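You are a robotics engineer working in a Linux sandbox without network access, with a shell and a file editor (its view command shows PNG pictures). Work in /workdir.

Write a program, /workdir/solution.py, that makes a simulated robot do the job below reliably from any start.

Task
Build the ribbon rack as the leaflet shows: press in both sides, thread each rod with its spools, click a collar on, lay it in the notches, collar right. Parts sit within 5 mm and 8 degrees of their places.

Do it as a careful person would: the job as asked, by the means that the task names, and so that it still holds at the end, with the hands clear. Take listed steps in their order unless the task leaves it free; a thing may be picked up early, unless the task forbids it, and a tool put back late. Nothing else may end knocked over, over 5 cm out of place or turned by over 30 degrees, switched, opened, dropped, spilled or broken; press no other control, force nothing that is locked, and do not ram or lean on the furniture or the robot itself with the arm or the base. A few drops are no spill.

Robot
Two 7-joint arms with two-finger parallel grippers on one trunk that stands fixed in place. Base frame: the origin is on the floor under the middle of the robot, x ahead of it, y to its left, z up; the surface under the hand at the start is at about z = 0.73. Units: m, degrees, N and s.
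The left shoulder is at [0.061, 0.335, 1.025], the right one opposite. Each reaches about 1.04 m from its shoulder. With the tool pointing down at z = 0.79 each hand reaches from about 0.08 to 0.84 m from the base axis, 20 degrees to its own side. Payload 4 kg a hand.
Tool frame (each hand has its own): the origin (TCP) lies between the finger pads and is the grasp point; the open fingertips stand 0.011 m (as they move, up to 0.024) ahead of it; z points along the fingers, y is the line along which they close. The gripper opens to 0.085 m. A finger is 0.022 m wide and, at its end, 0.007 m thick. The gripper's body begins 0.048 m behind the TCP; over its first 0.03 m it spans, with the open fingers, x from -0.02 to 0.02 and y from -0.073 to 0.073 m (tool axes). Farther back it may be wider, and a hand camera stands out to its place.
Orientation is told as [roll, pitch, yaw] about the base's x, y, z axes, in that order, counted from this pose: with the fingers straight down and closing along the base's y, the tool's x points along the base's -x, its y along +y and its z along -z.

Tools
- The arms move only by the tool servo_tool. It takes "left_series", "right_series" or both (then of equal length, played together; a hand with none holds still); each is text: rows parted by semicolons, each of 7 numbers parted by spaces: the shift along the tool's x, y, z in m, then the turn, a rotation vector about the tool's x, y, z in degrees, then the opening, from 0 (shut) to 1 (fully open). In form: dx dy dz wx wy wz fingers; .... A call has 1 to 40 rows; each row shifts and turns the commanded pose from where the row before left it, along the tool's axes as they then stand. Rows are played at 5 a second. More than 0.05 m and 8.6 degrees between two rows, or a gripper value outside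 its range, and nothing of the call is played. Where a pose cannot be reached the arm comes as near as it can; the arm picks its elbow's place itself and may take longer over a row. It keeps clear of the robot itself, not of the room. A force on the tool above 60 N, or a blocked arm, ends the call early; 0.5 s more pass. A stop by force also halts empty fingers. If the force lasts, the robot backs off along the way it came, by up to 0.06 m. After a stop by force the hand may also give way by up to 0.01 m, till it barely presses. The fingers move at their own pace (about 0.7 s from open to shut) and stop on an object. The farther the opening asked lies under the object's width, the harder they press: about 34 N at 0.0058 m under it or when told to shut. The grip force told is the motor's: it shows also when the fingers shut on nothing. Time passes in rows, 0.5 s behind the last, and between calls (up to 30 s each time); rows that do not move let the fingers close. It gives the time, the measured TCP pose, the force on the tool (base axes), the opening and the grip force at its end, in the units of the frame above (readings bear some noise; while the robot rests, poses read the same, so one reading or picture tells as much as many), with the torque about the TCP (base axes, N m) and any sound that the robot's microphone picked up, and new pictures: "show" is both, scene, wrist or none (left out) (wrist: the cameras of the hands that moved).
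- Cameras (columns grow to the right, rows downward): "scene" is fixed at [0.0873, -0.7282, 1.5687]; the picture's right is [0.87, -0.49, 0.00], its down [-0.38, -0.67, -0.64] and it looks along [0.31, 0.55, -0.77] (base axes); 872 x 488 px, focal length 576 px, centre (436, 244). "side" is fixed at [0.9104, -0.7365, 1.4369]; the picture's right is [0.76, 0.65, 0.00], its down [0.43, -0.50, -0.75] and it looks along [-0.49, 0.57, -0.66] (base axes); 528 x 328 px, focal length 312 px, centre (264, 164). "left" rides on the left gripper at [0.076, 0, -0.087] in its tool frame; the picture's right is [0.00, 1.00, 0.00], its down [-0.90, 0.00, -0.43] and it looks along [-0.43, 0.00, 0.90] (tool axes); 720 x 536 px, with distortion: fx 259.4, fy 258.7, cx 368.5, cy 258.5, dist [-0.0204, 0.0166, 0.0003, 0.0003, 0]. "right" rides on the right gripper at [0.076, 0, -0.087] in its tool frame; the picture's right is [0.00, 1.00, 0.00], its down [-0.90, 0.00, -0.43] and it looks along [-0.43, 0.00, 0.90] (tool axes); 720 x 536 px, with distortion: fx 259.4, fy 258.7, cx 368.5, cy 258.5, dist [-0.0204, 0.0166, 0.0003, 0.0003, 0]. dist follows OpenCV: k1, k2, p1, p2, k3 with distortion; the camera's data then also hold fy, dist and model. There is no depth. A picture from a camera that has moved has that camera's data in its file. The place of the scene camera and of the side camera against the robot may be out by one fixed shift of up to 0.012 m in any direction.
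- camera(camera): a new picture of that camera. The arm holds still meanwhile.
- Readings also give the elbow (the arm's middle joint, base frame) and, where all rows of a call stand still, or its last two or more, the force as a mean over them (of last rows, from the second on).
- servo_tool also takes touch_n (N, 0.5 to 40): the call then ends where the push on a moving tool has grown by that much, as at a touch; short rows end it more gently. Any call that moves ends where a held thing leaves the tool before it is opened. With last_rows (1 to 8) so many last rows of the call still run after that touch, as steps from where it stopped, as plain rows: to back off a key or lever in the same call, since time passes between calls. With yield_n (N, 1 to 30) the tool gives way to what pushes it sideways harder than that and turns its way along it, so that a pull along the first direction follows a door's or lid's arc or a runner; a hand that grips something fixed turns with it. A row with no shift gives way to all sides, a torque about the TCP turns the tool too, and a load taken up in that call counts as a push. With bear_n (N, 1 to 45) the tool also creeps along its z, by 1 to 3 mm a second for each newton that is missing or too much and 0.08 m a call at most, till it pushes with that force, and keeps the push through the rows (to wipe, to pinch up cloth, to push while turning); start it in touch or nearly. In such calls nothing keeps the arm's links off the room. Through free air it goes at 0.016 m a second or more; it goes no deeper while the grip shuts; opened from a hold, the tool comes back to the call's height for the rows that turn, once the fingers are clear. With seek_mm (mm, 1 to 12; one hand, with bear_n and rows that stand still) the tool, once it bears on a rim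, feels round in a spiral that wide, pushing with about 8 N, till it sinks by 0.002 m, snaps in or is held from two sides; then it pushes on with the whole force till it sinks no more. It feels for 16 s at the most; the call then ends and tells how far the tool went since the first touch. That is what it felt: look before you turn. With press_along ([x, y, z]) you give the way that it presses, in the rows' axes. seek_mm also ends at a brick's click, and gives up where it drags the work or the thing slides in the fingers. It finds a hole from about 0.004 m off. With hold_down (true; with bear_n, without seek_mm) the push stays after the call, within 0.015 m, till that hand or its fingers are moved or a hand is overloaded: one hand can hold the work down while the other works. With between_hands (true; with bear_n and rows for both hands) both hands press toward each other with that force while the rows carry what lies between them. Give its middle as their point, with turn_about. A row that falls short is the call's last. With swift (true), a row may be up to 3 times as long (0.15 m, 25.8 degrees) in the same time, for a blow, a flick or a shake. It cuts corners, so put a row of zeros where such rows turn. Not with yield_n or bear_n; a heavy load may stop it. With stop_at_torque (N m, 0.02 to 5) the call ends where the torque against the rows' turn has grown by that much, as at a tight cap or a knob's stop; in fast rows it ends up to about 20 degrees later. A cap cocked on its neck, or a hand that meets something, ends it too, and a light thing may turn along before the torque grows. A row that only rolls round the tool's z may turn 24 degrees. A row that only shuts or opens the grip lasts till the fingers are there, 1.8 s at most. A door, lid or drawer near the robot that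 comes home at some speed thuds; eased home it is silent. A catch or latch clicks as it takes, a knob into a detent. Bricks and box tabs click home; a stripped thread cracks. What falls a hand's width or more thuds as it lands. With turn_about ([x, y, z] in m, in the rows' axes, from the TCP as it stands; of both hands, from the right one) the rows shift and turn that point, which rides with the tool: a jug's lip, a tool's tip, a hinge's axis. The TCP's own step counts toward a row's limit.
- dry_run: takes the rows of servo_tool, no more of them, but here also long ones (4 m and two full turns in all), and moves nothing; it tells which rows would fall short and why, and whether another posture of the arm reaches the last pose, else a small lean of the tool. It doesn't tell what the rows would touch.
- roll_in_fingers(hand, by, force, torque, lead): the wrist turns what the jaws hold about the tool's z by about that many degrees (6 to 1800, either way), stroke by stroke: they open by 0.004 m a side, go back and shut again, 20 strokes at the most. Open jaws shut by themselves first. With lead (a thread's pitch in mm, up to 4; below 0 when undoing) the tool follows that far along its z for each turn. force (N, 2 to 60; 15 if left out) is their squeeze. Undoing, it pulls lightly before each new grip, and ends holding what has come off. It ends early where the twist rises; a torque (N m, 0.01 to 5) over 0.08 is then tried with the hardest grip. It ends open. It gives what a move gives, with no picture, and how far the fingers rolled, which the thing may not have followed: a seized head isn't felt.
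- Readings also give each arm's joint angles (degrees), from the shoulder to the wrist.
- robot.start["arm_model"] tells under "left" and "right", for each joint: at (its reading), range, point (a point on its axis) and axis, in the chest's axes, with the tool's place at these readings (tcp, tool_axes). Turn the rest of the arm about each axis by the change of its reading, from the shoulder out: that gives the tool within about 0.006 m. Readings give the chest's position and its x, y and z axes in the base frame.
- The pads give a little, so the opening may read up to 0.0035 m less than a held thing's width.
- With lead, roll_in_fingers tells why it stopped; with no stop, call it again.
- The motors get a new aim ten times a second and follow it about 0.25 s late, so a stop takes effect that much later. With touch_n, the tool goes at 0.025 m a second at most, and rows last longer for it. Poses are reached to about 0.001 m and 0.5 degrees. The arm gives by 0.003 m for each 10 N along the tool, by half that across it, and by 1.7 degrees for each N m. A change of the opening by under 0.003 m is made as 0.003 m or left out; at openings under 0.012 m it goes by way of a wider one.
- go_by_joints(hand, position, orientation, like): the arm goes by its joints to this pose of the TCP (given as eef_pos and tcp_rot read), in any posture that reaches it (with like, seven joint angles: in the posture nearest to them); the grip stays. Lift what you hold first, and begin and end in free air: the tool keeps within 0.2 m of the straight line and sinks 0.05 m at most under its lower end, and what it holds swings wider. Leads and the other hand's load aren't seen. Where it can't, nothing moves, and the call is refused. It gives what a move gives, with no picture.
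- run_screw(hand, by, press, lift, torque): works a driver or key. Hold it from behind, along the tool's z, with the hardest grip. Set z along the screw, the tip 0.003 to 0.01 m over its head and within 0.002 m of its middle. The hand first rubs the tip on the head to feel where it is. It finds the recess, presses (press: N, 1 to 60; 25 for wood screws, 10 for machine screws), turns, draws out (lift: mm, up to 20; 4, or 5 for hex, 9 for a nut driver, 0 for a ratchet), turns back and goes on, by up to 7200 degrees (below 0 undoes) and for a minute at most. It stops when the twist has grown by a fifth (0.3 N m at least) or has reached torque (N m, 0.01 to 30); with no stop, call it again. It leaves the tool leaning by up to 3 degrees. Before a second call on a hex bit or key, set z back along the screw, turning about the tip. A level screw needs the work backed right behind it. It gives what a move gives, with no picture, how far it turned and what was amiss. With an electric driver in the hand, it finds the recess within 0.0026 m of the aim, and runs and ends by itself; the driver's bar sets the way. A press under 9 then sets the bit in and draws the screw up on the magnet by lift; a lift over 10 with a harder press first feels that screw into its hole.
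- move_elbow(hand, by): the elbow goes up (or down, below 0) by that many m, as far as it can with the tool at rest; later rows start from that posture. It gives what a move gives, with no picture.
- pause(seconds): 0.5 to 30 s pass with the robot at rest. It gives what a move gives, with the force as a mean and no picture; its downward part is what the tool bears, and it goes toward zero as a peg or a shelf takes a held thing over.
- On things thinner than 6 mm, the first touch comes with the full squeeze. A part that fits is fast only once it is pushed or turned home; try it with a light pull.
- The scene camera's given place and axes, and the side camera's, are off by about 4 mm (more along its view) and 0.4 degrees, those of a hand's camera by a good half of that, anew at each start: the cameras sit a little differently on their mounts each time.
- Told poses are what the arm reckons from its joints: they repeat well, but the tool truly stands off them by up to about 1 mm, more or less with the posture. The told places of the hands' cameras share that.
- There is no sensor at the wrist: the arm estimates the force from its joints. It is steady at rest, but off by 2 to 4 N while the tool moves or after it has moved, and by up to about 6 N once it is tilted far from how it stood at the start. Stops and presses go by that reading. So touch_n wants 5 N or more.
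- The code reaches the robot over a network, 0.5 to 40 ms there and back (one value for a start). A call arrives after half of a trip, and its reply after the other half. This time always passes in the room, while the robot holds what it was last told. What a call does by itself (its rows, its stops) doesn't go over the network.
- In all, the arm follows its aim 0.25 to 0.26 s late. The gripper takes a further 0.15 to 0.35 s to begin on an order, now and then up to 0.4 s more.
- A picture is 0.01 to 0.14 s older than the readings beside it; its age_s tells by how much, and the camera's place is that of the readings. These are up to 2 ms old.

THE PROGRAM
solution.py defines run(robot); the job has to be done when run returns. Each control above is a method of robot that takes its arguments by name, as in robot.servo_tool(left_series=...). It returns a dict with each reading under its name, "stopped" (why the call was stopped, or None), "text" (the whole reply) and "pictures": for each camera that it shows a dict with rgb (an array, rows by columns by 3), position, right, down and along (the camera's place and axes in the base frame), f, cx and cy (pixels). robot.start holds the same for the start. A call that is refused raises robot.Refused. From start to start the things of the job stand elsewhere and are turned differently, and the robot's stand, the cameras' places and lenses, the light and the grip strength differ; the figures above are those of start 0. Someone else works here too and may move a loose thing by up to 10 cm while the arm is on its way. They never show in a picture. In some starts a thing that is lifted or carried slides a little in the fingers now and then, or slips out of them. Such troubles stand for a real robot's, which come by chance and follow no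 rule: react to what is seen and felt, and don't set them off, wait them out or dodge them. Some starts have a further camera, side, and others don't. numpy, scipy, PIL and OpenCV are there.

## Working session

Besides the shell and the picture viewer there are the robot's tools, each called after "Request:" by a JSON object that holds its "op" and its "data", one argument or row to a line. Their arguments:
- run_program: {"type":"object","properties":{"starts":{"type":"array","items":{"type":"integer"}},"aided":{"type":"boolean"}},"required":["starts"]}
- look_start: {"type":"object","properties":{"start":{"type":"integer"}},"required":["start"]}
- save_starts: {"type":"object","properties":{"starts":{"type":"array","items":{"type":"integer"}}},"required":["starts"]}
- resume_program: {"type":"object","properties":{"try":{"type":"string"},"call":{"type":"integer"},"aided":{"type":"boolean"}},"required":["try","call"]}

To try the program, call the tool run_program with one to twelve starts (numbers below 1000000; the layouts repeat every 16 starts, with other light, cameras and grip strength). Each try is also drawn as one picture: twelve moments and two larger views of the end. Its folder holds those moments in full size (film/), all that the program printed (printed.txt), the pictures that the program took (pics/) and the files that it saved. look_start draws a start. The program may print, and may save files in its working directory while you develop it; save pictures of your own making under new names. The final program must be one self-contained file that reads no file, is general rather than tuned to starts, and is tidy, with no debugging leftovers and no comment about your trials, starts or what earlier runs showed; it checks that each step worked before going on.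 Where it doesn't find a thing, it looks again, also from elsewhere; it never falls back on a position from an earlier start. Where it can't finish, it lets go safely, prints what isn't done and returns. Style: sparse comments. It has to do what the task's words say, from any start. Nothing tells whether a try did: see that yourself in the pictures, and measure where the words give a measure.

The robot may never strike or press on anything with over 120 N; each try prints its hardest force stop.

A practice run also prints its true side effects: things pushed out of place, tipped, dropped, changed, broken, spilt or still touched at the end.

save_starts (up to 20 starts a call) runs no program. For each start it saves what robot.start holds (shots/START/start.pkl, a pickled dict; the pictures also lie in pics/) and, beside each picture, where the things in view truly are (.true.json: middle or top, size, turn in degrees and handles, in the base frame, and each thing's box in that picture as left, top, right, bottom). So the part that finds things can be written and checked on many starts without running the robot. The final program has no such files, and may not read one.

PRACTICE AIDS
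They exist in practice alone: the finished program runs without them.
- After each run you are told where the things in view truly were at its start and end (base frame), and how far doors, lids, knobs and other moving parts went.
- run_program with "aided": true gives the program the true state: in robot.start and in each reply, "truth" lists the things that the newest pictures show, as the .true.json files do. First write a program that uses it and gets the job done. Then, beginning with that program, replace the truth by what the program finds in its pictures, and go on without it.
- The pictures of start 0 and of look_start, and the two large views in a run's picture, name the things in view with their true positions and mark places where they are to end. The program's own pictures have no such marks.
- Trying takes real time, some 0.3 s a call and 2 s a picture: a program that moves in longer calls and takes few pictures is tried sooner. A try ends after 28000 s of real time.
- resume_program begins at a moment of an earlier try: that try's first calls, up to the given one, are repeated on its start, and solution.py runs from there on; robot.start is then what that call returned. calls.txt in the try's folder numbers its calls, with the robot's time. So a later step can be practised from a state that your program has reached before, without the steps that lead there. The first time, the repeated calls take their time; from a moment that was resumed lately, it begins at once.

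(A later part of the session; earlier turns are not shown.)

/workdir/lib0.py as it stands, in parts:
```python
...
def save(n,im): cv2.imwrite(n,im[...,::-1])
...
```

```bash
cd /workdir; cat runs/041_start134/printed.txt | head -30; ls runs/041_start134/pics | sed -n '/^68[0-9]\|^69\|^70\|^71\|^72[0-5]/p' | grep png; cat /tmp/poses.py; cat dev/resume.py; cat mk.sh; cat dev/debug.py
```

```text
Given up (not found: rod). Still to do: click its collar on, lay the front rod in its notches.
684_left.png
708_left.png
718_left.png
721_left.png
724_left.png
exec(open('/workdir/dev/off.py').read())
import json,os
run='/workdir/runs/'+sys.argv[1]; lo,hi=map(float,sys.argv[2:4]); kit=np.array(list(map(float,sys.argv[4:7])))
times=[l.split()[:2] for l in open(run+'/calls.txt') if 'camera' in l]
lens={h:Pose(CAMERA_ON_TOOL,TOOL_DOWN.T@camera_pose(json.load(open(run+'/pics/000_%s.json'%h))).R) for h in('left','right')}
files=[f for f in sorted(glob.glob(run+'/pics/*.json'),key=lambda f:int(os.path.basename(f).split('_')[0])) if not os.path.basename(f).startswith('000')]
for f,t in zip(files,times):
    if lo<float(t[1])<hi:
        tool=camera_pose(json.load(open(f)))@lens[f[:-5].split('_')[-1]].inv; back=-tool.axis
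        print(os.path.basename(f)[:-5],*t,((tool.p-kit)*1e3).round(),'az%d tilt%d cam%+.1f'%(np.degrees(np.arctan2(back[1],back[0]))%360,angle(back,UP),tool.R[2,0]))
"""usage: resume.py RUN N  -> builds solution.py that goes on from picture N of that run"""
import sys, pickle, base64, subprocess, os
run, n = sys.argv[1], int(sys.argv[2]); d = '/workdir/runs/' + run
shots = [pickle.load(open(d + '/s%03d.pkl' % i, 'rb')) for i in range(n + 1)]
last = {s['hand']: s['state'] for s in shots}
st = pickle.load(open(d + '/start.pkl', 'rb'))
blob = base64.b64encode(pickle.dumps((last, shots[-1]['hand'], st))).decode()
cams = [l for l in open(d + '/calls.txt') if 'camera' in l]
open('/workdir/dev/_res.py', 'w').write('''
import base64
def _rebuild(x, memo):
    if isinstance(x, list): return [_rebuild(v, memo) for v in x]
    if isinstance(x, dict) and "__class__" in x:
        if id(x) not in memo:
            memo[id(x)] = o = object.__new__(globals()[x["__class__"]])
            o.__dict__.update({k: _rebuild(v, memo) for k, v in x.items() if k != "__class__"})
        return memo[id(x)]
    if isinstance(x, dict): return {k: _rebuild(v, memo) for k, v in x.items()}
    return x
_init0 = Builder.__init__
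def _init(self, robot):
    last, hand, st = pickle.loads(base64.b64decode("%s"))
    now = robot.start; robot.start = st; _init0(self, robot); robot.start = now
    r = robot.pause(seconds=0.5)
    for h, a in self.arms.items():
        W, held, hold, a.mount, width = _rebuild(pickle.loads(last[h]), {}); a.reading = r; a.opening = min(a.gap, FULL_GAP)
        if h == hand:
            self.scene, self.active = W, a
            if not hasattr(W, 'rails'): W.rails = [Rails(W.kit @ Pose(mm(3.75, y, 9))) for y in (-125, -175)]
            if held: a.held, a.hold, a.width, a.opening = held, hold, width, (width - 8 * MM if isinstance(held, Spool) else 0)
Builder.__init__ = _init
''' % blob)
subprocess.run(['/workdir/mk.sh', 'dev/_res.py'] + sys.argv[3:]); print('call', cams[n - len(shots) + (len(shots))].split()[0])
#!/bin/sh
cd /workdir; if [ "$1" = final ]; then cat src/*.py > solution.py; else cat src/*.py dev/debug.py $@ > solution.py; fi; python3 -m py_compile solution.py && wc -l solution.py


# ---- development logging
import pickle, time, traceback, copy
np.set_printoptions(precision=1, suppress=True, linewidth=200)
_LOG = open("log.txt", "w")
_B = [None]
_N = [0]
def _now():
    return max(a.reading["time_s"] for a in _B[0].arms.values()) if _B[0] else 0
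def LOG(*a):
    print("%6.1f" % _now(), *a, file=_LOG, flush=True)
def _kit(p):
    return (_B[0].scene.kit.local(p) * 1e3) if _B[0].scene.kit else p * 1e3
def _att(t):
    back = -t.axis
    return "az%d tilt%d cam%+.1f" % (np.degrees(np.arctan2(back[1], back[0])) % 360, angle(back, UP), t.R[2, 0])
def _wrap(cls, name):
    def deco(f):
        old = getattr(cls, name)
        setattr(cls, name, lambda self, *a, **k: f(old, self, *a, **k))
    return deco
@_wrap(Hands, "__init__")
def _(old, self, robot):
    old(self, robot); _B[0] = self
    pickle.dump({k: (v if k != "pictures" else {n: {a: b for a, b in p.items() if a != "rgb"} for n, p in v.items()}) for k, v in robot.start.items()}, open("start.pkl", "wb"))
@_wrap(Hands, "shoot")
def _(old, self, arm):
    p = self.robot.camera(camera=arm.name)["pictures"][arm.name]
    s = Shot(p, arm); s.n = _N[0]; _N[0] += 1; arm.bias += arm.pose.twist_to(s.tool)
    pickle.dump(dict(hand=arm.name, pic=p, read={k: v for k, v in arm.reading.items() if k not in ("pictures", "truth")},
                     state=pickle.dumps(_plain((self.scene, arm.held, arm.hold, arm.mount, arm.width)))), open("s%03d.pkl" % s.n, "wb"))
    LOG("  shot", s.n, arm.name, "bias", arm.bias[:3] * 1e3, "j", arm.joints.round())
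    return s
def _plain(x, memo=None):
    memo = {} if memo is None else memo
    if isinstance(x, (list, tuple)): return [_plain(v, memo) for v in x]
    if isinstance(x, dict): return {k: _plain(v, memo) for k, v in x.items()}
    if isinstance(x, (Part, Pose, Scene)):
        if id(x) not in memo:
            memo[id(x)] = d = {"__class__": type(x).__name__}
            d.update({k: _plain(v, memo) for k, v in vars(x).items()})
        return memo[id(x)]
    return x
@_wrap(Arm, "note")
def _(old, self, r):
    out = old(self, r)
    h = [t for t in r["text"].splitlines() if t.startswith("heard")]
    _LAST.append("%s F%s g%.1f" % (_kit(self.pose.p), self.force, self.gap * 1e3))
    if out or h or _VERBOSE[0]: LOG("    ", self.name, _kit(self.pose.p), "F", self.force, "gap %.1f" % (self.gap * 1e3), out or "", *h)
    return out
_VERBOSE = [0]
_REV = [0]
@_wrap(Scene, "review")
def _(old, self, shots):
    k = len(_ADJ); known = [p for p in self.movable if p.pose]; old(self, shots); LOG("  review", *_ADJ[k:], "lost", *[p for p in known if not p.pose])
@_wrap(Arm, "swing_to")
def _(old, self, t):
    LOG("  SWING", self.name, self.joints.round(), self.postures([t])[0].round()); r = old(self, t)
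    if r: LOG("  swing:", r[:400])
    return r
@_wrap(Arm, "reaches")
def _(old, self, path):
    robot = self.robot
    class P:
        def dry_run(_, **k):
            r = robot.dry_run(**k)
            if "would fall short" in r["text"]: LOG("  dry:", r["text"][:600].replace("\n", " | "), "of", len(list(k.values())[0].split(";")))
            return r
    self.robot = P()
    try: return old(self, path)
    finally: self.robot = robot
@_wrap(Scene, "fit")
def _(old, self, part, shots, *a, **k):
    p0 = part.centre; r = old(self, part, shots, *a, **k)
    if len(shots) < 2 or _REV[0]: LOG("  fit", part, _ADJ[-1], "moved", (part.centre - p0) * 1e3, "tilt %.1f" % angle(part.pose.axis, UP))
    return r
@_wrap(Hands, "measure")
def _(old, self, arm, target):
    h0 = arm.hold
    try: return old(self, arm, target)
    finally:
        if arm.held:
            c = h0.local(PADS.p); d = h0.twist_to(arm.hold)
            LOG("  measure", _att(arm.pose), "hold", (arm.hold @ c - PADS.p) * 1e3, np.degrees(d[3:]), "gap %.1f" % (arm.gap * 1e3), "supports", *_ADJ[-7:])
_ADJ = []
_adjust = adjust
def adjust(*a, **k):
    r = _adjust(*a, **k); _ADJ.append("%d/%d" % (r[0][0] * 100, r[1][0])); return r
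@_wrap(Hands, "take")
def _(old, self, p):
    if p.arm: LOG("  TAKE", p.part, _kit(p.part.centre), "%.2f" % p.cost, p.arm.name, _att(p.tool), "in part", p.part.pose.local(p.tool.p) * 1e3, "open %d" % (p.opening * 1e3))
    try: return old(self, p)
    except Trouble:
        if p.arm: LOG("  take failed:", _LAST[-6:])
        raise
_LAST = []
@_wrap(Scene, "search")
def _(old, self, shots):
    before = self.missing; old(self, shots)
    if len(before) < 10: LOG("  search", *["%s %s" % (p, p.pose and (_kit(p.centre), p.pose.axis.round(2))) for p in before])
    else: LOG("  search missing", *self.missing, "| rods", *[(_kit(p.pose.p), _kit(p.tip)) for p in self.rods if p.pose])
for _name in ("lower", "press"):
    @_wrap(Hands, _name)
    def _(old, self, arm, *a, _name=_name, **k):
        _VERBOSE[0] = 1
        try: r = old(self, arm, *a, **k)
        finally: _VERBOSE[0] = 0
        LOG("  " + _name, r); return r
for _name in [n for n, f in vars(Builder).items() if callable(f) and n not in ("__init__", "step", "left_to_do", "work", "backlog", "listen")] + ["put_away"]:
    @_wrap(Builder, _name)
    def _(old, self, *a, _name=_name, **k):
        LOG(_name.upper(), *[x if not isinstance(x, list) else len(x) for x in a])
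        try: return old(self, *a, **k)
        except (Trouble, self.robot.Refused) as e: LOG("TROUBLE", _name, e); _TR.append("%d:%s" % (_now(), e)); raise
_TR = []
@_wrap(Builder, "step")
def _(old, self):
    try: return old(self)
    except Trouble: raise
    except Exception as e: LOG("BUG", traceback.format_exc()); _TR.append("BUG %r" % e); raise
_run = run
def run(robot):
    try: _run(robot)
    except Exception: LOG(traceback.format_exc()); print(traceback.format_exc()[-400:])
    print("OK" if _B[0].checked else "FAIL", _TR)
    LOG("END", [str(p) for p in _B[0].scene.missing], "cpu %.0f" % time.process_time())
```

```bash
cd /workdir; python3 -c "
from PIL import Image
fs=['684_left','708_left','718_left','721_left']
W=Image.new('RGB',(1440,1072))
for i,f in enumerate(fs): W.paste(Image.open('runs/041_start134/pics/%s.png'%f),((i%2)*720,(i//2)*536))
W.save('v/a134.png')"
```

```text
(no output)
```

View /workdir/v/a134.png

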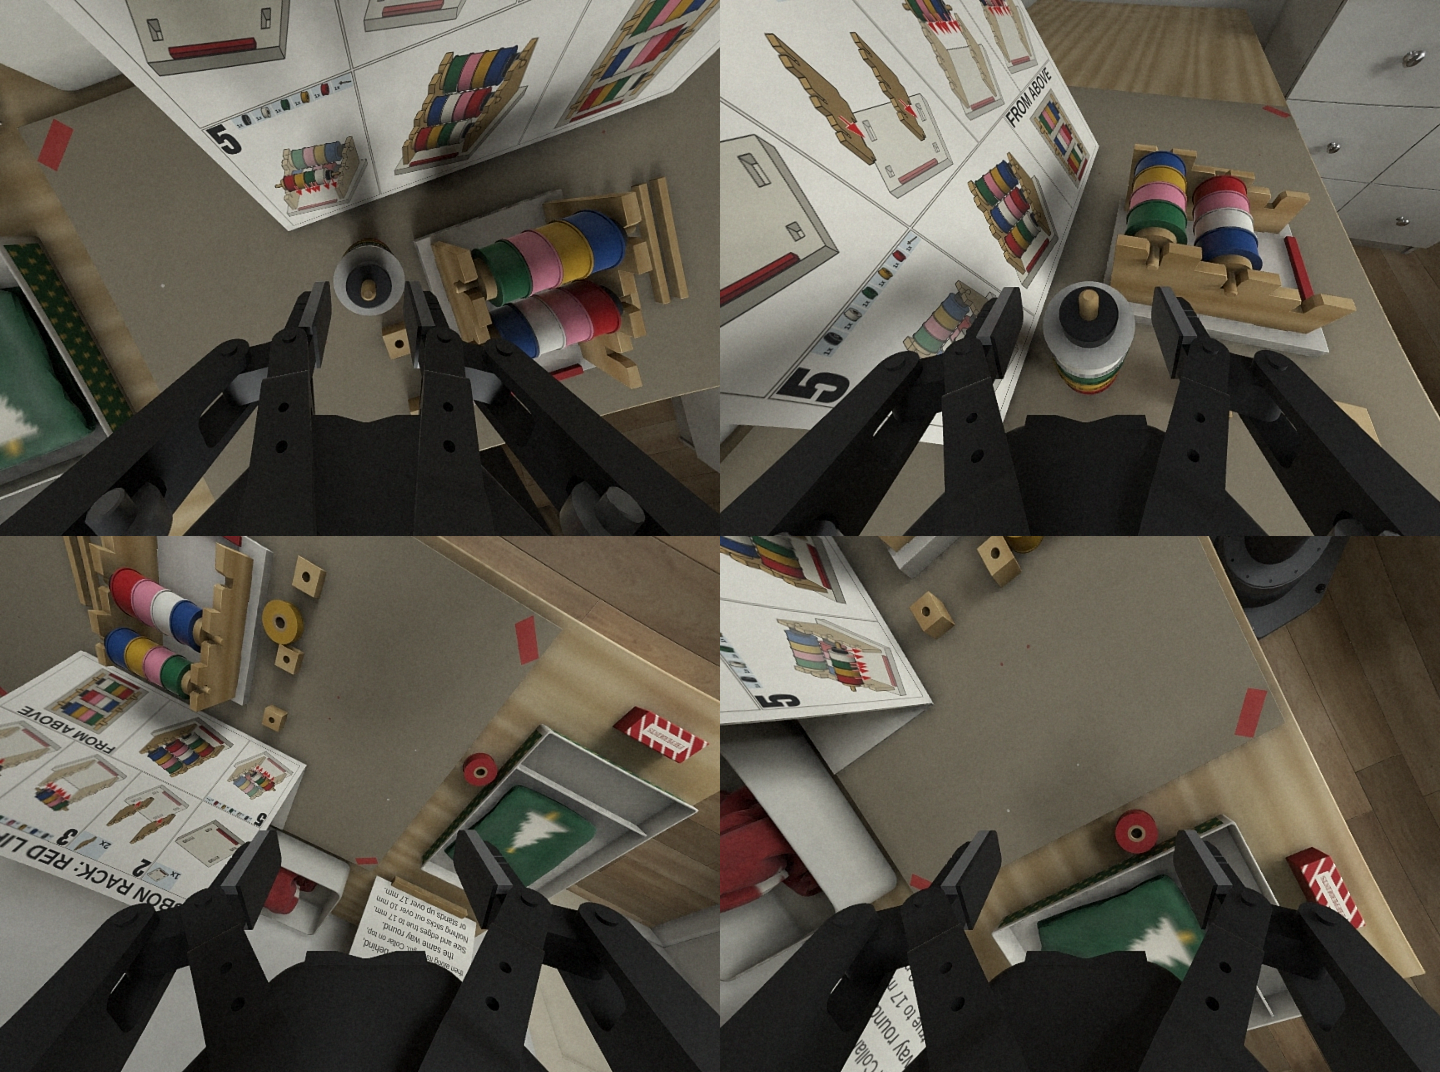

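```bash
cd /workdir; cp solution.py /tmp/solution_keep.py; cat > solution.py <<'EOF'
def run(robot):
    print(robot.start["text"])
    for c in ("scene", "left"):
        robot.camera(camera=c)
EOF
```

```text
(no output)
```

Request:
{"op": "resume_program", "data": {
  "try": "041_start134",
  "call": 660
}}

```text
start 134: the program ran to its end; ended at 1090 s after 2 calls; force stops 0; side effects: rr spool01 is still touched; rr spool20 is still touched; picture: runs/042_start134/film.png
truly, at the start (base frame, m): spool rod middle [0.652, 0.13, 0.751], turned -92.0 degrees; red ribbon spool middle [0.664, -0.3, 0.75], turned -90.0 degrees; gold ribbon spool middle [0.664, 0.305, 0.75], turned -90.0 degrees; green ribbon spool middle [0.718, -0.48, 0.75], turned -159.0 degrees; white ribbon spool middle [0.759, 0.22, 0.75], turned -90.0 degrees; spool rod middle [0.669, 0.085, 0.815], turned -90.0 degrees; blue ribbon spool middle [0.579, 0.231, 0.75], turned -66.0 degrees; white ribbon spool middle [0.542, -0.441, 0.75], turned -162.0 degrees; pink ribbon spool middle [0.569, 0.305, 0.75], turned -90.0 degrees; red ribbon spool middle [0.863, 0.249, 0.75], turned -106.0 degrees; spool rod middle [0.777, -0.003, 0.763], turned 0.0 degrees; green ribbon spool middle [0.664, 0.22, 0.75], turned -90.0 degrees; pink ribbon spool middle [0.569, -0.3, 0.75], turned -90.0 degrees; gold ribbon spool middle [0.826, -0.434, 0.75], turned -65.0 degrees; blue ribbon spool middle [0.735, -0.392, 0.75], turned -86.0 degrees; stepped rack side middle [0.679, -0.175, 0.787], turned -90.0 degrees
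truly, at the end (base frame, m): spool rod middle [0.736, -0.048, 0.829], turned 1.0 degrees; red ribbon spool middle [0.673, -0.079, 0.812], turned 1.0 degrees; gold ribbon spool middle [0.77, 0.086, 0.852], turned -91.0 degrees; green ribbon spool middle [0.735, -0.013, 0.828], turned 1.0 degrees; white ribbon spool middle [0.769, 0.085, 0.895], turned -99.0 degrees; spool rod middle [0.673, -0.048, 0.813], turned 1.0 degrees; blue ribbon spool middle [0.672, -0.012, 0.812], turned 1.0 degrees; white ribbon spool middle [0.673, -0.036, 0.812], turned 1.0 degrees; pink ribbon spool middle [0.673, -0.058, 0.812], turned 1.0 degrees; red ribbon spool middle [0.769, 0.085, 0.828], turned -125.0 degrees; spool rod middle [0.77, 0.086, 0.864], turned 22.0 degrees; green ribbon spool middle [0.77, 0.085, 0.873], turned -88.0 degrees; pink ribbon spool middle [0.736, -0.036, 0.828], turned -179.0 degrees; gold ribbon spool middle [0.736, -0.058, 0.828], turned -179.0 degrees; blue ribbon spool middle [0.736, -0.08, 0.828], turned -179.0 degrees; stepped rack side middle [0.672, 0.013, 0.795], turned -89.0 degrees
time_s: 1089.7
left_eef_pos: [0.7674, 0.0943, 0.8709]
left_tcp_rot: [-0.9, 60.1, 101.4]
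left_contact_force: [-0.8, -0.1, -2.4]
left_mean force: [-0.71, 0.15, -2.46]
left_ft_torque: [-0.13, -0.04, 0.34]
left_finger_gap: 0.05
left_finger_force: 39.4
left_joint angles: [-19.2, 74.7, -47.8, 55.2, -18.5, 50.0, 95.8]
left_elbow: [0.4399, 0.4701, 1.14]
right_eef_pos: [0.4593, -0.635, 1.0034]
right_tcp_rot: [0.1, 5.3, -180.0]
right_contact_force: [-0.8, 1.1, -0.9]
right_mean force: [-0.86, 1.11, -0.97]
right_ft_torque: [-0.18, 0.05, 0.02]
right_finger_gap: 0.0148
right_finger_force: 0.1
right_joint angles: [-18.8, 27.1, 32.7, 82.9, -19.2, 71.1, 53.9]
right_elbow: [0.2419, -0.3988, 1.3981]
left joints allow a turn about the tool's z of: [110.0, -290.0]
chest position: [-0.0, 0.0001, 1.0249]
chest axes: [[1.0, 0.0, 0.0], [0.0, 1.0, 0.0], [0.0, 0.0, 1.0]]
stops so far: 1
```

Request:
{"op": "resume_program", "data": {
  "try": "041_start134",
  "call": 662
}}

```text
start 134: the program ran to its end; ended at 1091 s after 2 calls; force stops 1, the hardest at 989 N; side effects: rr collar1 on the floor; rr rod2 on the floor; rr spool20 on the floor; picture: runs/043_start134/film.png
truly, at the start (base frame, m): spool rod middle [0.652, 0.13, 0.751], turned -92.0 degrees; red ribbon spool middle [0.664, -0.3, 0.75], turned -90.0 degrees; gold ribbon spool middle [0.664, 0.305, 0.75], turned -90.0 degrees; green ribbon spool middle [0.718, -0.48, 0.75], turned -159.0 degrees; white ribbon spool middle [0.759, 0.22, 0.75], turned -90.0 degrees; spool rod middle [0.669, 0.085, 0.815], turned -90.0 degrees; blue ribbon spool middle [0.579, 0.231, 0.75], turned -66.0 degrees; white ribbon spool middle [0.542, -0.441, 0.75], turned -162.0 degrees; pink ribbon spool middle [0.569, 0.305, 0.75], turned -90.0 degrees; red ribbon spool middle [0.863, 0.249, 0.75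], turned -106.0 degrees; spool rod middle [0.777, -0.003, 0.763], turned 0.0 degrees; green ribbon spool middle [0.664, 0.22, 0.75], turned -90.0 degrees; pink ribbon spool middle [0.569, -0.3, 0.75], turned -90.0 degrees; gold ribbon spool middle [0.826, -0.434, 0.75], turned -65.0 degrees; blue ribbon spool middle [0.735, -0.392, 0.75], turned -86.0 degrees; stepped rack side middle [0.679, -0.175, 0.787], turned -90.0 degrees
truly, at the end (base frame, m): spool rod middle [0.736, -0.052, 0.829], turned 0.0 degrees; red ribbon spool middle [0.674, -0.082, 0.812], turned 0.0 degrees; gold ribbon spool middle [0.631, 0.062, 0.75], turned 179.0 degrees; green ribbon spool middle [0.736, -0.017, 0.828], turned 0.0 degrees; white ribbon spool middle [1.273, -0.323, 0.761], turned -16.0 degrees; spool rod middle [0.674, -0.051, 0.813], turned 0.0 degrees; blue ribbon spool middle [0.674, -0.016, 0.812], turned 0.0 degrees; white ribbon spool middle [0.674, -0.038, 0.812], turned 0.0 degrees; pink ribbon spool middle [0.674, -0.06, 0.812], turned 0.0 degrees; red ribbon spool middle [0.686, 0.422, 0.741], turned 94.0 degrees; pink ribbon spool middle [0.736, -0.039, 0.828], turned -180.0 degrees; gold ribbon spool middle [0.736, -0.061, 0.828], turned 180.0 degrees; blue ribbon spool middle [0.736, -0.083, 0.828], turned 180.0 degrees; stepped rack side middle [0.674, 0.009, 0.795], turned -90.0 degrees; stepped rack side middle [0.674, -0.114, 0.795], turned -90.0 degrees; black stop collar middle [0.674, -0.1, 0.813], turned 0.0 degrees
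time_s: 1090.7
left_eef_pos: [0.8478, 0.1004, 1.0475]
left_tcp_rot: [142.5, -31.9, -156.9]
left_contact_force: [-22.4, -24.1, -9.2]
left_ft_torque: [-1.8, 0.79, 2.51]
left_finger_gap: 0.0396
left_finger_force: 0.3
left_joint angles: [-14.1, 100.1, -68.9, 60.5, -104.0, 67.2, 60.0]
left_elbow: [0.461, 0.4401, 0.957]
right_eef_pos: [0.4561, -0.637, 1.0022]
right_tcp_rot: [-0.1, 5.1, 179.8]
right_contact_force: [-2.2, 1.1, -1.7]
right_ft_torque: [-0.05, -0.27, 0.04]
right_finger_gap: 0.0148
right_finger_force: 0.2
right_joint angles: [-19.0, 27.2, 32.7, 82.9, -19.2, 71.2, 54.0]
right_elbow: [0.2431, -0.3998, 1.3971]
left joints allow a turn about the tool's z of: [170.0, -220.0]
chest position: [-0.0011, -0.0004, 1.0249]
chest axes: [[1.0, -0.0003, 0.001], [0.0003, 1.0, 0.0002], [-0.001, -0.0002, 1.0]]
heard: pop, thud, thud, thud, thud
stops so far: 2, the hardest at 989 N
stopped in row 2 (left hand): the force on the tool passed its limit at 989 N (the readings are from after the stop); the commanded pose is now the measured one
```

```bash
cd /workdir; ls runs/042_start134/* runs/043_start134/*; python3 -c "
from PIL import Image
import glob
a=sorted(glob.glob('runs/042_start134/pics/*.png'))[-2:]+sorted(glob.glob('runs/043_start134/pics/*.png'))[-2:]
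print(a)
W=Image.new('RGB',(1600,1072))
for i,f in enumerate(a): W.paste(Image.open(f),((i%2)*872,(i//2)*536))
W.save('v/a134.png')"
```

```text
runs/042_start134/calls.txt
runs/042_start134/film.png
runs/042_start134/printed.txt
runs/042_start134/solution.py
runs/043_start134/calls.txt
runs/043_start134/film.png
runs/043_start134/printed.txt
runs/043_start134/solution.py

runs/042_start134/film:
00_0s.png
01_40s.png
02_93s.png
03_146s.png
04_208s.png
05_286s.png
06_356s.png
07_490s.png
08_686s.png
09_898s.png
10_997s.png
11_1090s.png

runs/042_start134/pics:
714_scene.json
714_scene.png
715_left.json
715_left.png

runs/043_start134/film:
00_1088s.png
01_1088s.png
02_1088s.png
03_1091s.png
04_1091s.png
05_1091s.png
06_1091s.png
07_1091s.png
08_1091s.png
09_1091s.png
10_1091s.png
11_1091s.png

runs/043_start134/pics:
717_scene.json
717_scene.png
718_left.json
718_left.png
['runs/042_start134/pics/714_scene.png', 'runs/042_start134/pics/715_left.png', 'runs/043_start134/pics/717_scene.png', 'runs/043_start134/pics/718_left.png']
```

View /workdir/v/a134.png

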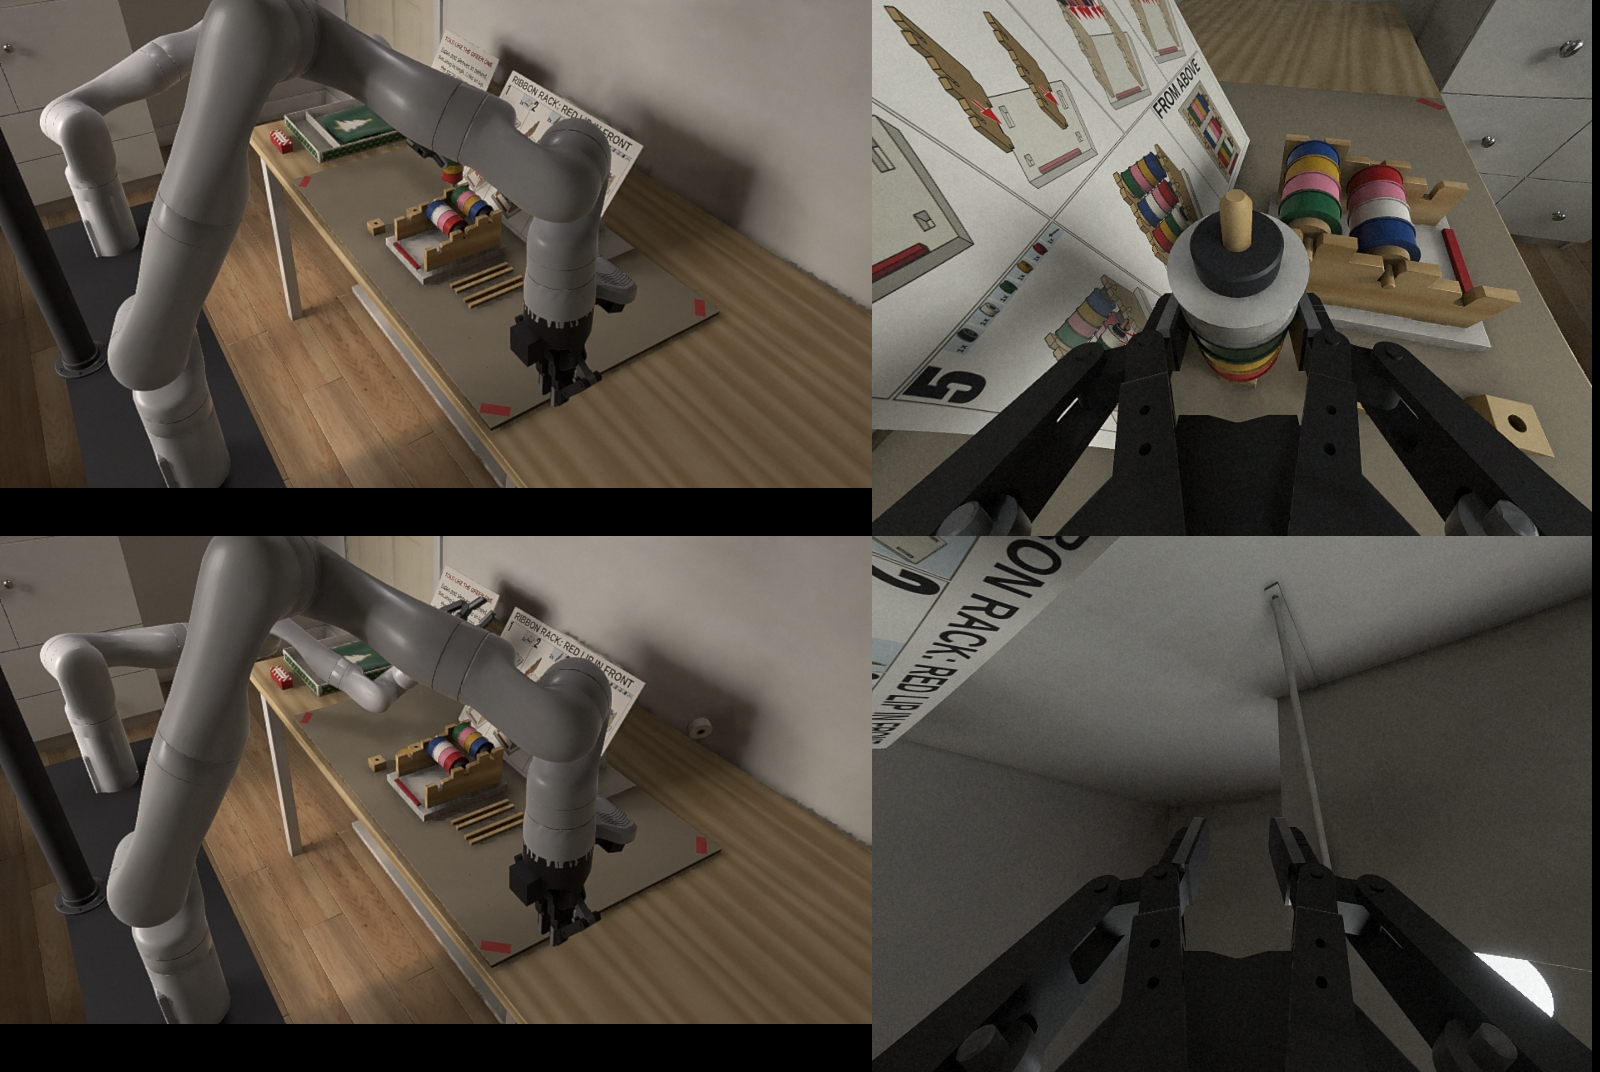

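```bash
cd /workdir; python3 -c "
from PIL import Image
import glob
a=sorted(glob.glob('runs/043_start134/film/*.png'))
print([Image.open(f).size for f in a])
a=[a[i] for i in (0,2,3,11)]
W=Image.new('RGB',(1744,1000))
for i,f in enumerate(a): W.paste(Image.open(f),((i%2)*872,(i//2)*500))
W.save('v/a134.png')"
cat src/00_head.py > /tmp/probe_head.py; cat src/10_arm.py >> /tmp/probe_head.py
cat > solution.py <<'EOF'
import numpy as np
from scipy.spatial.transform import Rotation
def show(r):
    print(r["time_s"], r["left_eef_pos"], r["left_tcp_rot"], r["left_contact_force"], r["left_ft_torque"], r["left_finger_gap"], r["left_elbow"], r["stopped"], [t for t in r["text"].splitlines() if t.startswith("heard")])
def run(robot):
    r = robot.pause(seconds=1.0); show(r)
    r = robot.pause(seconds=2.0); show(r)
    R = Rotation.from_euler("xyz", r["left_tcp_rot"], degrees=True).as_matrix() @ np.diag([-1, 1, -1])
    d = R.T @ [0, 0, 0.01]
    for i in range(6):
        r = robot.servo_tool(left_series="%.5f %.5f %.5f 0 0 0 0" % tuple(d)); show(r)
    robot.camera(camera="left")
EOF
```

```text
[(640, 400), (640, 400), (640, 400), (640, 400), (640, 400), (640, 400), (640, 400), (640, 400), (640, 400), (640, 400), (640, 400), (640, 400)]
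```

View /workdir/v/a134.png

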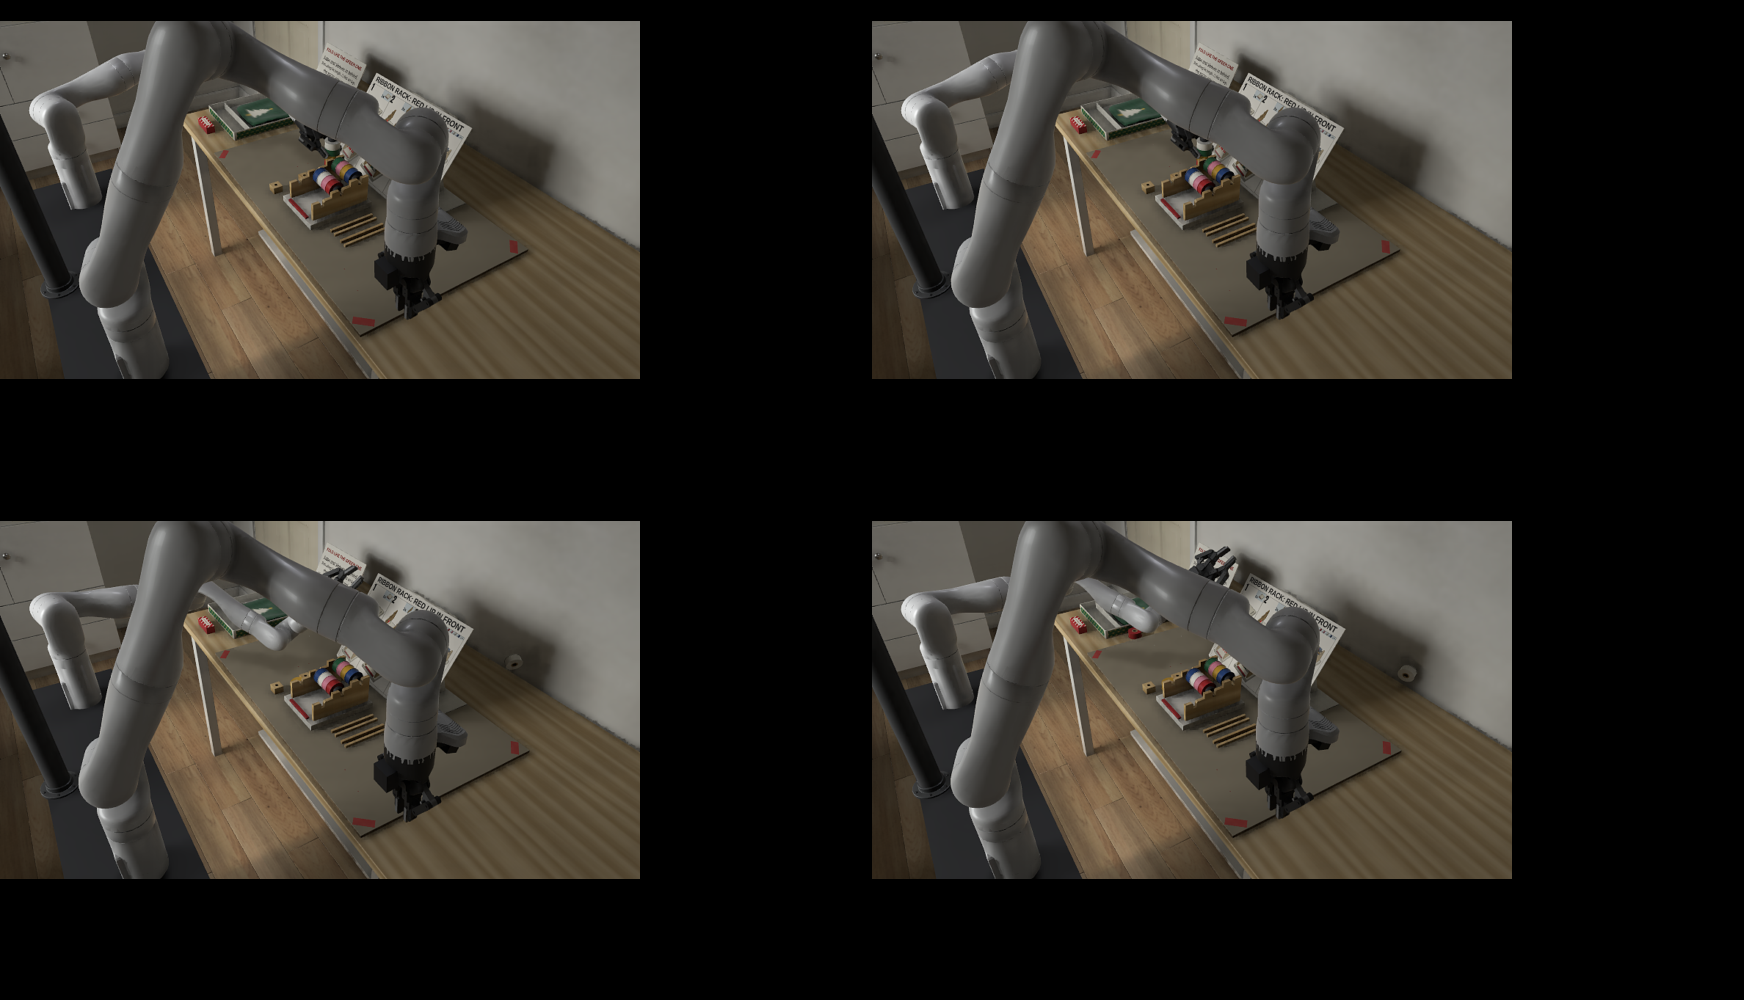

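Request:
{"op": "resume_program", "data": {
  "try": "041_start134",
  "call": 660
}}

```text
start 134: the program ran to its end; ended at 1098 s after 9 calls; force stops 0; side effects: rr spool01 is still touched; rr spool20 is still touched; picture: runs/044_start134/film.png
truly, at the start (base frame, m): spool rod middle [0.652, 0.13, 0.751], turned -92.0 degrees; red ribbon spool middle [0.664, -0.3, 0.75], turned -90.0 degrees; gold ribbon spool middle [0.664, 0.305, 0.75], turned -90.0 degrees; green ribbon spool middle [0.718, -0.48, 0.75], turned -159.0 degrees; white ribbon spool middle [0.759, 0.22, 0.75], turned -90.0 degrees; spool rod middle [0.669, 0.085, 0.815], turned -90.0 degrees; blue ribbon spool middle [0.579, 0.231, 0.75], turned -66.0 degrees; white ribbon spool middle [0.542, -0.441, 0.75], turned -162.0 degrees; pink ribbon spool middle [0.569, 0.305, 0.75], turned -90.0 degrees; red ribbon spool middle [0.863, 0.249, 0.75], turned -106.0 degrees; spool rod middle [0.777, -0.003, 0.763], turned 0.0 degrees; green ribbon spool middle [0.664, 0.22, 0.75], turned -90.0 degrees; pink ribbon spool middle [0.569, -0.3, 0.75], turned -90.0 degrees; gold ribbon spool middle [0.826, -0.434, 0.75], turned -65.0 degrees; blue ribbon spool middle [0.735, -0.392, 0.75], turned -86.0 degrees; stepped rack side middle [0.679, -0.175, 0.787], turned -90.0 degrees
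truly, at the end (base frame, m): spool rod middle [0.736, -0.048, 0.829], turned 1.0 degrees; red ribbon spool middle [0.673, -0.079, 0.812], turned 1.0 degrees; gold ribbon spool middle [0.77, 0.086, 0.912], turned -91.0 degrees; green ribbon spool middle [0.735, -0.013, 0.828], turned 1.0 degrees; white ribbon spool middle [0.769, 0.085, 0.955], turned -99.0 degrees; spool rod middle [0.673, -0.048, 0.813], turned 1.0 degrees; blue ribbon spool middle [0.672, -0.012, 0.812], turned 1.0 degrees; white ribbon spool middle [0.673, -0.036, 0.812], turned 1.0 degrees; pink ribbon spool middle [0.673, -0.058, 0.812], turned 1.0 degrees; red ribbon spool middle [0.769, 0.085, 0.888], turned -125.0 degrees; spool rod middle [0.77, 0.085, 0.924], turned 22.0 degrees; green ribbon spool middle [0.77, 0.085, 0.934], turned -88.0 degrees; pink ribbon spool middle [0.736, -0.036, 0.828], turned -179.0 degrees; gold ribbon spool middle [0.736, -0.058, 0.828], turned -179.0 degrees; blue ribbon spool middle [0.736, -0.08, 0.828], turned -179.0 degrees; stepped rack side middle [0.672, 0.013, 0.795], turned -89.0 degrees
1091.3 [0.7674, 0.0942, 0.8707] [-0.9, 60.1, 101.4] [-0.9, 0.1, -2.5] [-0.15, -0.04, 0.33] 0.05 [0.4399, 0.4701, 1.14] None []
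1093.8 [0.7674, 0.0942, 0.8707] [-0.9, 60.1, 101.4] [-0.8, 0.2, -2.4] [-0.14, -0.03, 0.32] 0.05 [0.4399, 0.4701, 1.14] None []
1094.5 [0.7672, 0.0943, 0.8807] [-0.8, 60.1, 101.5] [-0.8, -0.4, -3.5] [-0.23, -0.09, 0.38] 0.05 [0.4378, 0.4689, 1.147] None []
1095.2 [0.767, 0.0938, 0.8905] [-0.9, 60.1, 101.4] [-0.6, 0.0, -2.7] [-0.09, -0.06, 0.19] 0.05 [0.4359, 0.4679, 1.1529] None []
1096.0 [0.7673, 0.0942, 0.9009] [-0.8, 60.0, 101.4] [-1.2, -0.5, -3.3] [-0.05, -0.04, 0.33] 0.05 [0.434, 0.467, 1.1589] None []
1096.9 [0.7676, 0.094, 0.9106] [-0.9, 60.1, 101.4] [-1.1, -0.5, -2.4] [-0.03, -0.03, 0.31] 0.05 [0.433, 0.4659, 1.1651] None []
1097.6 [0.7677, 0.0942, 0.9206] [-0.9, 60.1, 101.4] [-1.4, -0.8, -2.5] [0.01, -0.12, 0.3] 0.05 [0.4308, 0.465, 1.171] None []
1098.3 [0.7671, 0.0941, 0.931] [-0.9, 60.0, 101.4] [-1.0, -0.6, -1.8] [0.12, -0.04, 0.21] 0.05 [0.429, 0.464, 1.177] None []
```

```bash
cd /workdir; cat src/00_head.py | sed -n 1,240p; grep -n "LEAFLET\|def obstacles\|def surroundings" -A6 src/20_parts.py src/40_scene.py | head -120; ./mk.sh
```

```text
"""Builds the ribbon rack: two sides pressed into the base, three threaded rods in their notches."""
import collections
import contextlib
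import copy
import functools
import itertools

import cv2
import numpy as np
from scipy import ndimage
from scipy.spatial.transform import Rotation

MM = 0.001
AHEAD, LEFT, UP = np.eye(3)
TOOL_DOWN = np.diag([-1.0, 1.0, -1.0])
CAMERA_ON_TOOL = np.array([0.076, 0.0, -0.087])
FULL_GAP = 0.085


class Trouble(Exception):
    """A step did not work out; it may be tried again."""


class OutOfReach(Trouble):
    """The arm did not get to the pose."""


# ---------------------------------------------------------------- geometry

def vec(*values):
    return np.array(values, float)


def mm(*values):
    return MM * np.array(values, float)


def norm(v):
    return np.linalg.norm(v, axis=-1)


def unit(v):
    return v / np.maximum(norm(v), 1e-12)[..., None]


def grid(*axes):
    return np.stack(np.meshgrid(*axes, indexing="ij"), -1)


def in_batches(function, size, *sequences):
    """The function's results, worked out for so many items at a time to spare memory."""
    starts = range(0, len(sequences[0]), size)
    return np.concatenate([function(*(items[i:i + size] for items in sequences)) for i in starts])


def turn(rotvec):
    return cv2.Rodrigues(np.asarray(rotvec, float))[0]


def turn_of(R):
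    return Rotation.from_matrix(R).as_rotvec()


def about(axis, degrees):
    return turn(axis * np.radians(degrees))


def angle(a, b):
    return np.degrees(np.arccos(np.clip(np.sum(unit(a) * unit(b), -1), -1, 1)))


def swing(a, b):
    """The least turn that takes direction a to direction b."""
    axis = np.cross(unit(a), unit(b))
    if norm(axis) < 1e-9:
        axis = np.cross(a, [0.3, 0.5, 0.8])
    return about(unit(axis), angle(a, b))


def leaning(azimuth, tilt, camera_on_top=True):
    """Tool axes with the hand `tilt` degrees off the vertical, toward `azimuth` from its fingers."""
    flip = TOOL_DOWN if camera_on_top else np.diag([1.0, -1.0, -1.0])
    return about(UP, azimuth) @ about(LEFT, tilt) @ flip


class Pose:
    def __init__(self, p, R=None):
        self.p = np.array(p, float)
        self.R = np.eye(3) if R is None else np.array(R, float)

    def __matmul__(self, other):
        if isinstance(other, Pose):
            return Pose(self.p + self.R @ other.p, self.R @ other.R)
        return np.asarray(other, float) @ self.R.T + self.p

    @property
    def inv(self):
        return Pose(-self.R.T @ self.p, self.R.T)

    @property
    def axis(self):
        return self.R[:, 2]

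    def local(self, points):
        return (np.asarray(points, float) - self.p) @ self.R

    def shifted(self, by):
        return Pose(self.p + by, self.R)

    def advanced(self, by):
        return self.shifted(by * self.axis)

    def nudged(self, twist):
        return Pose(self.p + twist[:3], turn(twist[3:]) @ self.R)

    def twist_to(self, other):
        return np.r_[other.p - self.p, turn_of(other.R @ self.R.T)]


HERE = Pose(np.zeros(3))


def spun(axis, degrees):
    return Pose(np.zeros(3), about(axis, degrees))


class Solid:
    """A box, or a cylinder along its own z."""

    def __init__(self, pose, half, is_round=False):
        self.pose, self.half, self.is_round = pose, np.array(half, float), is_round

    def at(self, pose):
        return Solid(pose @ self.pose, self.half, self.is_round)

    def distance(self, points):
        q = self.pose.local(points)
        if self.is_round:
            out = np.stack([np.hypot(q[..., 0], q[..., 1]), np.abs(q[..., 2])], -1) - self.half[1:]
        else:
            out = np.abs(q) - self.half
        return norm(np.maximum(out, 0)) + np.minimum(out.max(-1), 0)

    def hides(self, eye, points, grown):
        half = self.half + grown
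        start = self.pose.local(eye)
        ray = self.pose.local(points) - start + 1e-12
        near, far = (-half - start) / ray, (half - start) / ray
        enter, leave = np.minimum(near, far), np.maximum(near, far)
        if self.is_round:
            a, b = np.sum(ray[:, :2] ** 2, 1), ray[:, :2] @ start[:2]
            root = np.sqrt(np.maximum(b * b - a * (start[:2] @ start[:2] - half[0] ** 2), 0))
            enter[:, :2], leave[:, :2] = ((-b - root) / a)[:, None], ((-b + root) / a)[:, None]
        return np.maximum(enter.max(1), 0) < np.minimum(leave.min(1), 1)

    def beads(self):
        """Balls (x, y, z, radius) that fill the solid, with bare points on its corners."""
        r = self.half.min()
        steps = [np.linspace(r - h, h - r, 1 + int(np.ceil(1.4 * (h - r) / r))) for h in self.half]
        centres = np.array(list(itertools.product(*steps)))
        corners = np.array(list(itertools.product((-1, 1), repeat=3))) * self.half
        if self.is_round:
            spokes = circle(1, 0, 12)[0]
            if self.half[0] > r:
                centres = spokes * (self.half[0] - r)
            corners = np.vstack([spokes * self.half[0] + end * self.half[2] * UP for end in (-1, 1)])
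        return np.c_[self.pose @ np.vstack([centres, corners]), [r] * len(centres) + [0] * len(corners)]


def box(x, y, z):
    """From the spans along x, y and z in mm."""
    spans = np.sort(mm(x, y, z))
    return Solid(Pose(spans.mean(1)), np.ptp(spans, axis=1) / 2)


def drum(radius, low, high):
    return Solid(Pose(mm(0, 0, (low + high) / 2)), mm(radius, radius, (high - low) / 2), True)


def circle(radius, height, count):
    """Points on a circle round z, and its tangents there."""
    a = np.arange(count) * 2 * np.pi / count
    spokes = np.c_[np.cos(a), np.sin(a), 0 * a]
    return radius * spokes + height * UP, np.cross(UP, spokes)


def line(a, b, spacing):
    count = max(1, int(norm(b - a) / spacing))
    share = (np.arange(count) + 1) / (count + 1)
    return a + share[:, None] * (b - a), np.tile(unit(b - a), (count, 1))


def clearance(tools, beads, solids, enough=0.03):
    """For each tool pose, the least distance from the beads that ride with it to the solids."""
    size = 1 + 60000 // len(beads)
    if len(tools) > size:
        return in_batches(lambda some: clearance(some, beads, solids, enough), size, tools)
    R, p = np.array([t.R for t in tools]), np.array([t.p for t in tools])
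    points = (beads[:, :3] @ R.transpose(0, 2, 1) + p[:, None]).reshape(-1, 3)
    radii = np.tile(beads[:, 3], len(tools))
    low, high = (points - radii[:, None] - enough).T.copy(), (points + radii[:, None] + enough).T.copy()
    least = np.full(len(points), enough)
    for solid in solids:
        extent = np.abs(solid.pose.R) @ solid.half
        near = np.flatnonzero(low[2] < solid.pose.p[2] + extent[2])
        for i in (1, 0):
            near = near[(low[i, near] < solid.pose.p[i] + extent[i]) & (high[i, near] > solid.pose.p[i] - extent[i])]
        if len(near):
            least[near] = np.minimum(least[near], solid.distance(points[near]) - radii[near])
    return least.reshape(len(tools), -1).min(1)


# ---------------------------------------------------------------- the hand's shape

def fingertip(gap):
    """How far the fingertips stand ahead of the TCP."""
    return np.interp(gap, mm(0, 20, 40, 55, 70, 85), mm(24, 23.7, 22, 19.7, 16.2, 11))


@functools.lru_cache(None)
def hand_solids(gap_mm):
    """Fingers, palm, camera and wrist in the tool frame."""
    def link(a, b, width, thickness):
        a, b = mm(0, *a), mm(0, *b)
        return Solid(Pose((a + b) / 2, swing(UP, b - a)), mm(width, thickness, norm(b - a) / MM + 8) / 2)

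    h, t = gap_mm / 2, fingertip(gap_mm * MM) / MM
    elbow = (58 + 8 * gap_mm / 85, -65 - 25 * gap_mm / 85)
    finger = [box((-11, 11), (h, h + 7), (t - 37, t - 3)), box((-7, 7), (h, h + 7), (t - 7, t)),
              box((-9, 9), (h + 3, h + 14), (t - 42, t - 6)), link((h + 9, t - 30), (h + 26, t - 50), 24, 13),
              link((h + 26, t - 50), elbow, 28, 14), link((13, -78), (h + 7.5, t - 44), 40, 12)]
    body = [box((-20, 20), (-26, 26), (-90, -49)), box((-20, 20), (-62, 62), (-108, -68)), drum(38, -150, -88),
            drum(48, -350, -135), box((62, 96), (-20, 20), (-117, -84)), box((30, 80), (-20, 20), (-140, -100)),
            box((-56, -30), (-20, 20), (-120, -82)), box((30, 80), (-47, 47), (-165, -138))]
    return finger + [part.at(spun(UP, 180)) for part in finger] + body


@functools.lru_cache(None)
def hand_beads(gap_mm):
    return np.vstack([solid.beads() for solid in hand_solids(gap_mm)])
src/40_scene.py:55:    def obstacles(self, *but):
src/40_scene.py-56-        return self.solids(*but) + self.leaflet.solids + [solid.at(self.kit) for solid in CLUTTER]
src/40_scene.py-57-
src/40_scene.py:58:    def surroundings(self, *but):
src/40_scene.py-59-        return self.obstacles(*but) + [TABLE.at(self.kit)]
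src/40_scene.py-60-
src/40_scene.py-61-    def block_of(self, rod):
src/40_scene.py-62-        return next((block for block in self.blocks if is_at(rod, block.seat, 9 * MM)), None)
src/40_scene.py-63-
src/40_scene.py-64-    def free_holders(self, part):
2340 solution.py
```

Request:
{"op": "run_program", "data": {
  "starts": [134]
}}

```text
start 134: the program ran to its end; ended at 902 s after 528 calls; force stops 0; side effects: none; picture: runs/045_start134/film.png
truly, at the start (base frame, m): spool rod middle [0.652, 0.13, 0.751], turned -92.0 degrees; red ribbon spool middle [0.664, -0.3, 0.75], turned -90.0 degrees; gold ribbon spool middle [0.664, 0.305, 0.75], turned -90.0 degrees; green ribbon spool middle [0.718, -0.48, 0.75], turned -159.0 degrees; white ribbon spool middle [0.759, 0.22, 0.75], turned -90.0 degrees; spool rod middle [0.669, 0.085, 0.815], turned -90.0 degrees; blue ribbon spool middle [0.579, 0.231, 0.75], turned -66.0 degrees; white ribbon spool middle [0.542, -0.441, 0.75], turned -162.0 degrees; pink ribbon spool middle [0.569, 0.305, 0.75], turned -90.0 degrees; red ribbon spool middle [0.863, 0.249, 0.75], turned -106.0 degrees; spool rod middle [0.777, -0.003, 0.763], turned 0.0 degrees; green ribbon spool middle [0.664, 0.22, 0.75], turned -90.0 degrees; pink ribbon spool middle [0.569, -0.3, 0.75], turned -90.0 degrees; gold ribbon spool middle [0.826, -0.434, 0.75], turned -65.0 degrees; blue ribbon spool middle [0.735, -0.392, 0.75], turned -86.0 degrees; stepped rack side middle [0.679, -0.175, 0.787], turned -90.0 degrees
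truly, at the end (base frame, m): spool rod middle [0.737, -0.049, 0.829], turned 180.0 degrees; red ribbon spool middle [0.614, -0.013, 0.796], turned 0.0 degrees; gold ribbon spool middle [0.614, -0.036, 0.796], turned 180.0 degrees; green ribbon spool middle [0.737, -0.014, 0.828], turned 0.0 degrees; white ribbon spool middle [0.675, -0.037, 0.812], turned 0.0 degrees; spool rod middle [0.675, -0.05, 0.813], turned 0.0 degrees; blue ribbon spool middle [0.737, -0.081, 0.828], turned 0.0 degrees; white ribbon spool middle [0.614, -0.08, 0.796], turned 180.0 degrees; pink ribbon spool middle [0.737, -0.037, 0.828], turned 0.0 degrees; red ribbon spool middle [0.675, -0.082, 0.812], turned 0.0 degrees; spool rod middle [0.614, -0.048, 0.797], turned 0.0 degrees; green ribbon spool middle [0.614, -0.058, 0.796], turned 0.0 degrees; pink ribbon spool middle [0.675, -0.06, 0.812], turned 0.0 degrees; gold ribbon spool middle [0.737, -0.059, 0.828], turned 180.0 degrees; blue ribbon spool middle [0.675, -0.014, 0.812], turned 0.0 degrees; stepped rack side middle [0.675, 0.013, 0.795], turned -90.0 degrees
OK []
```

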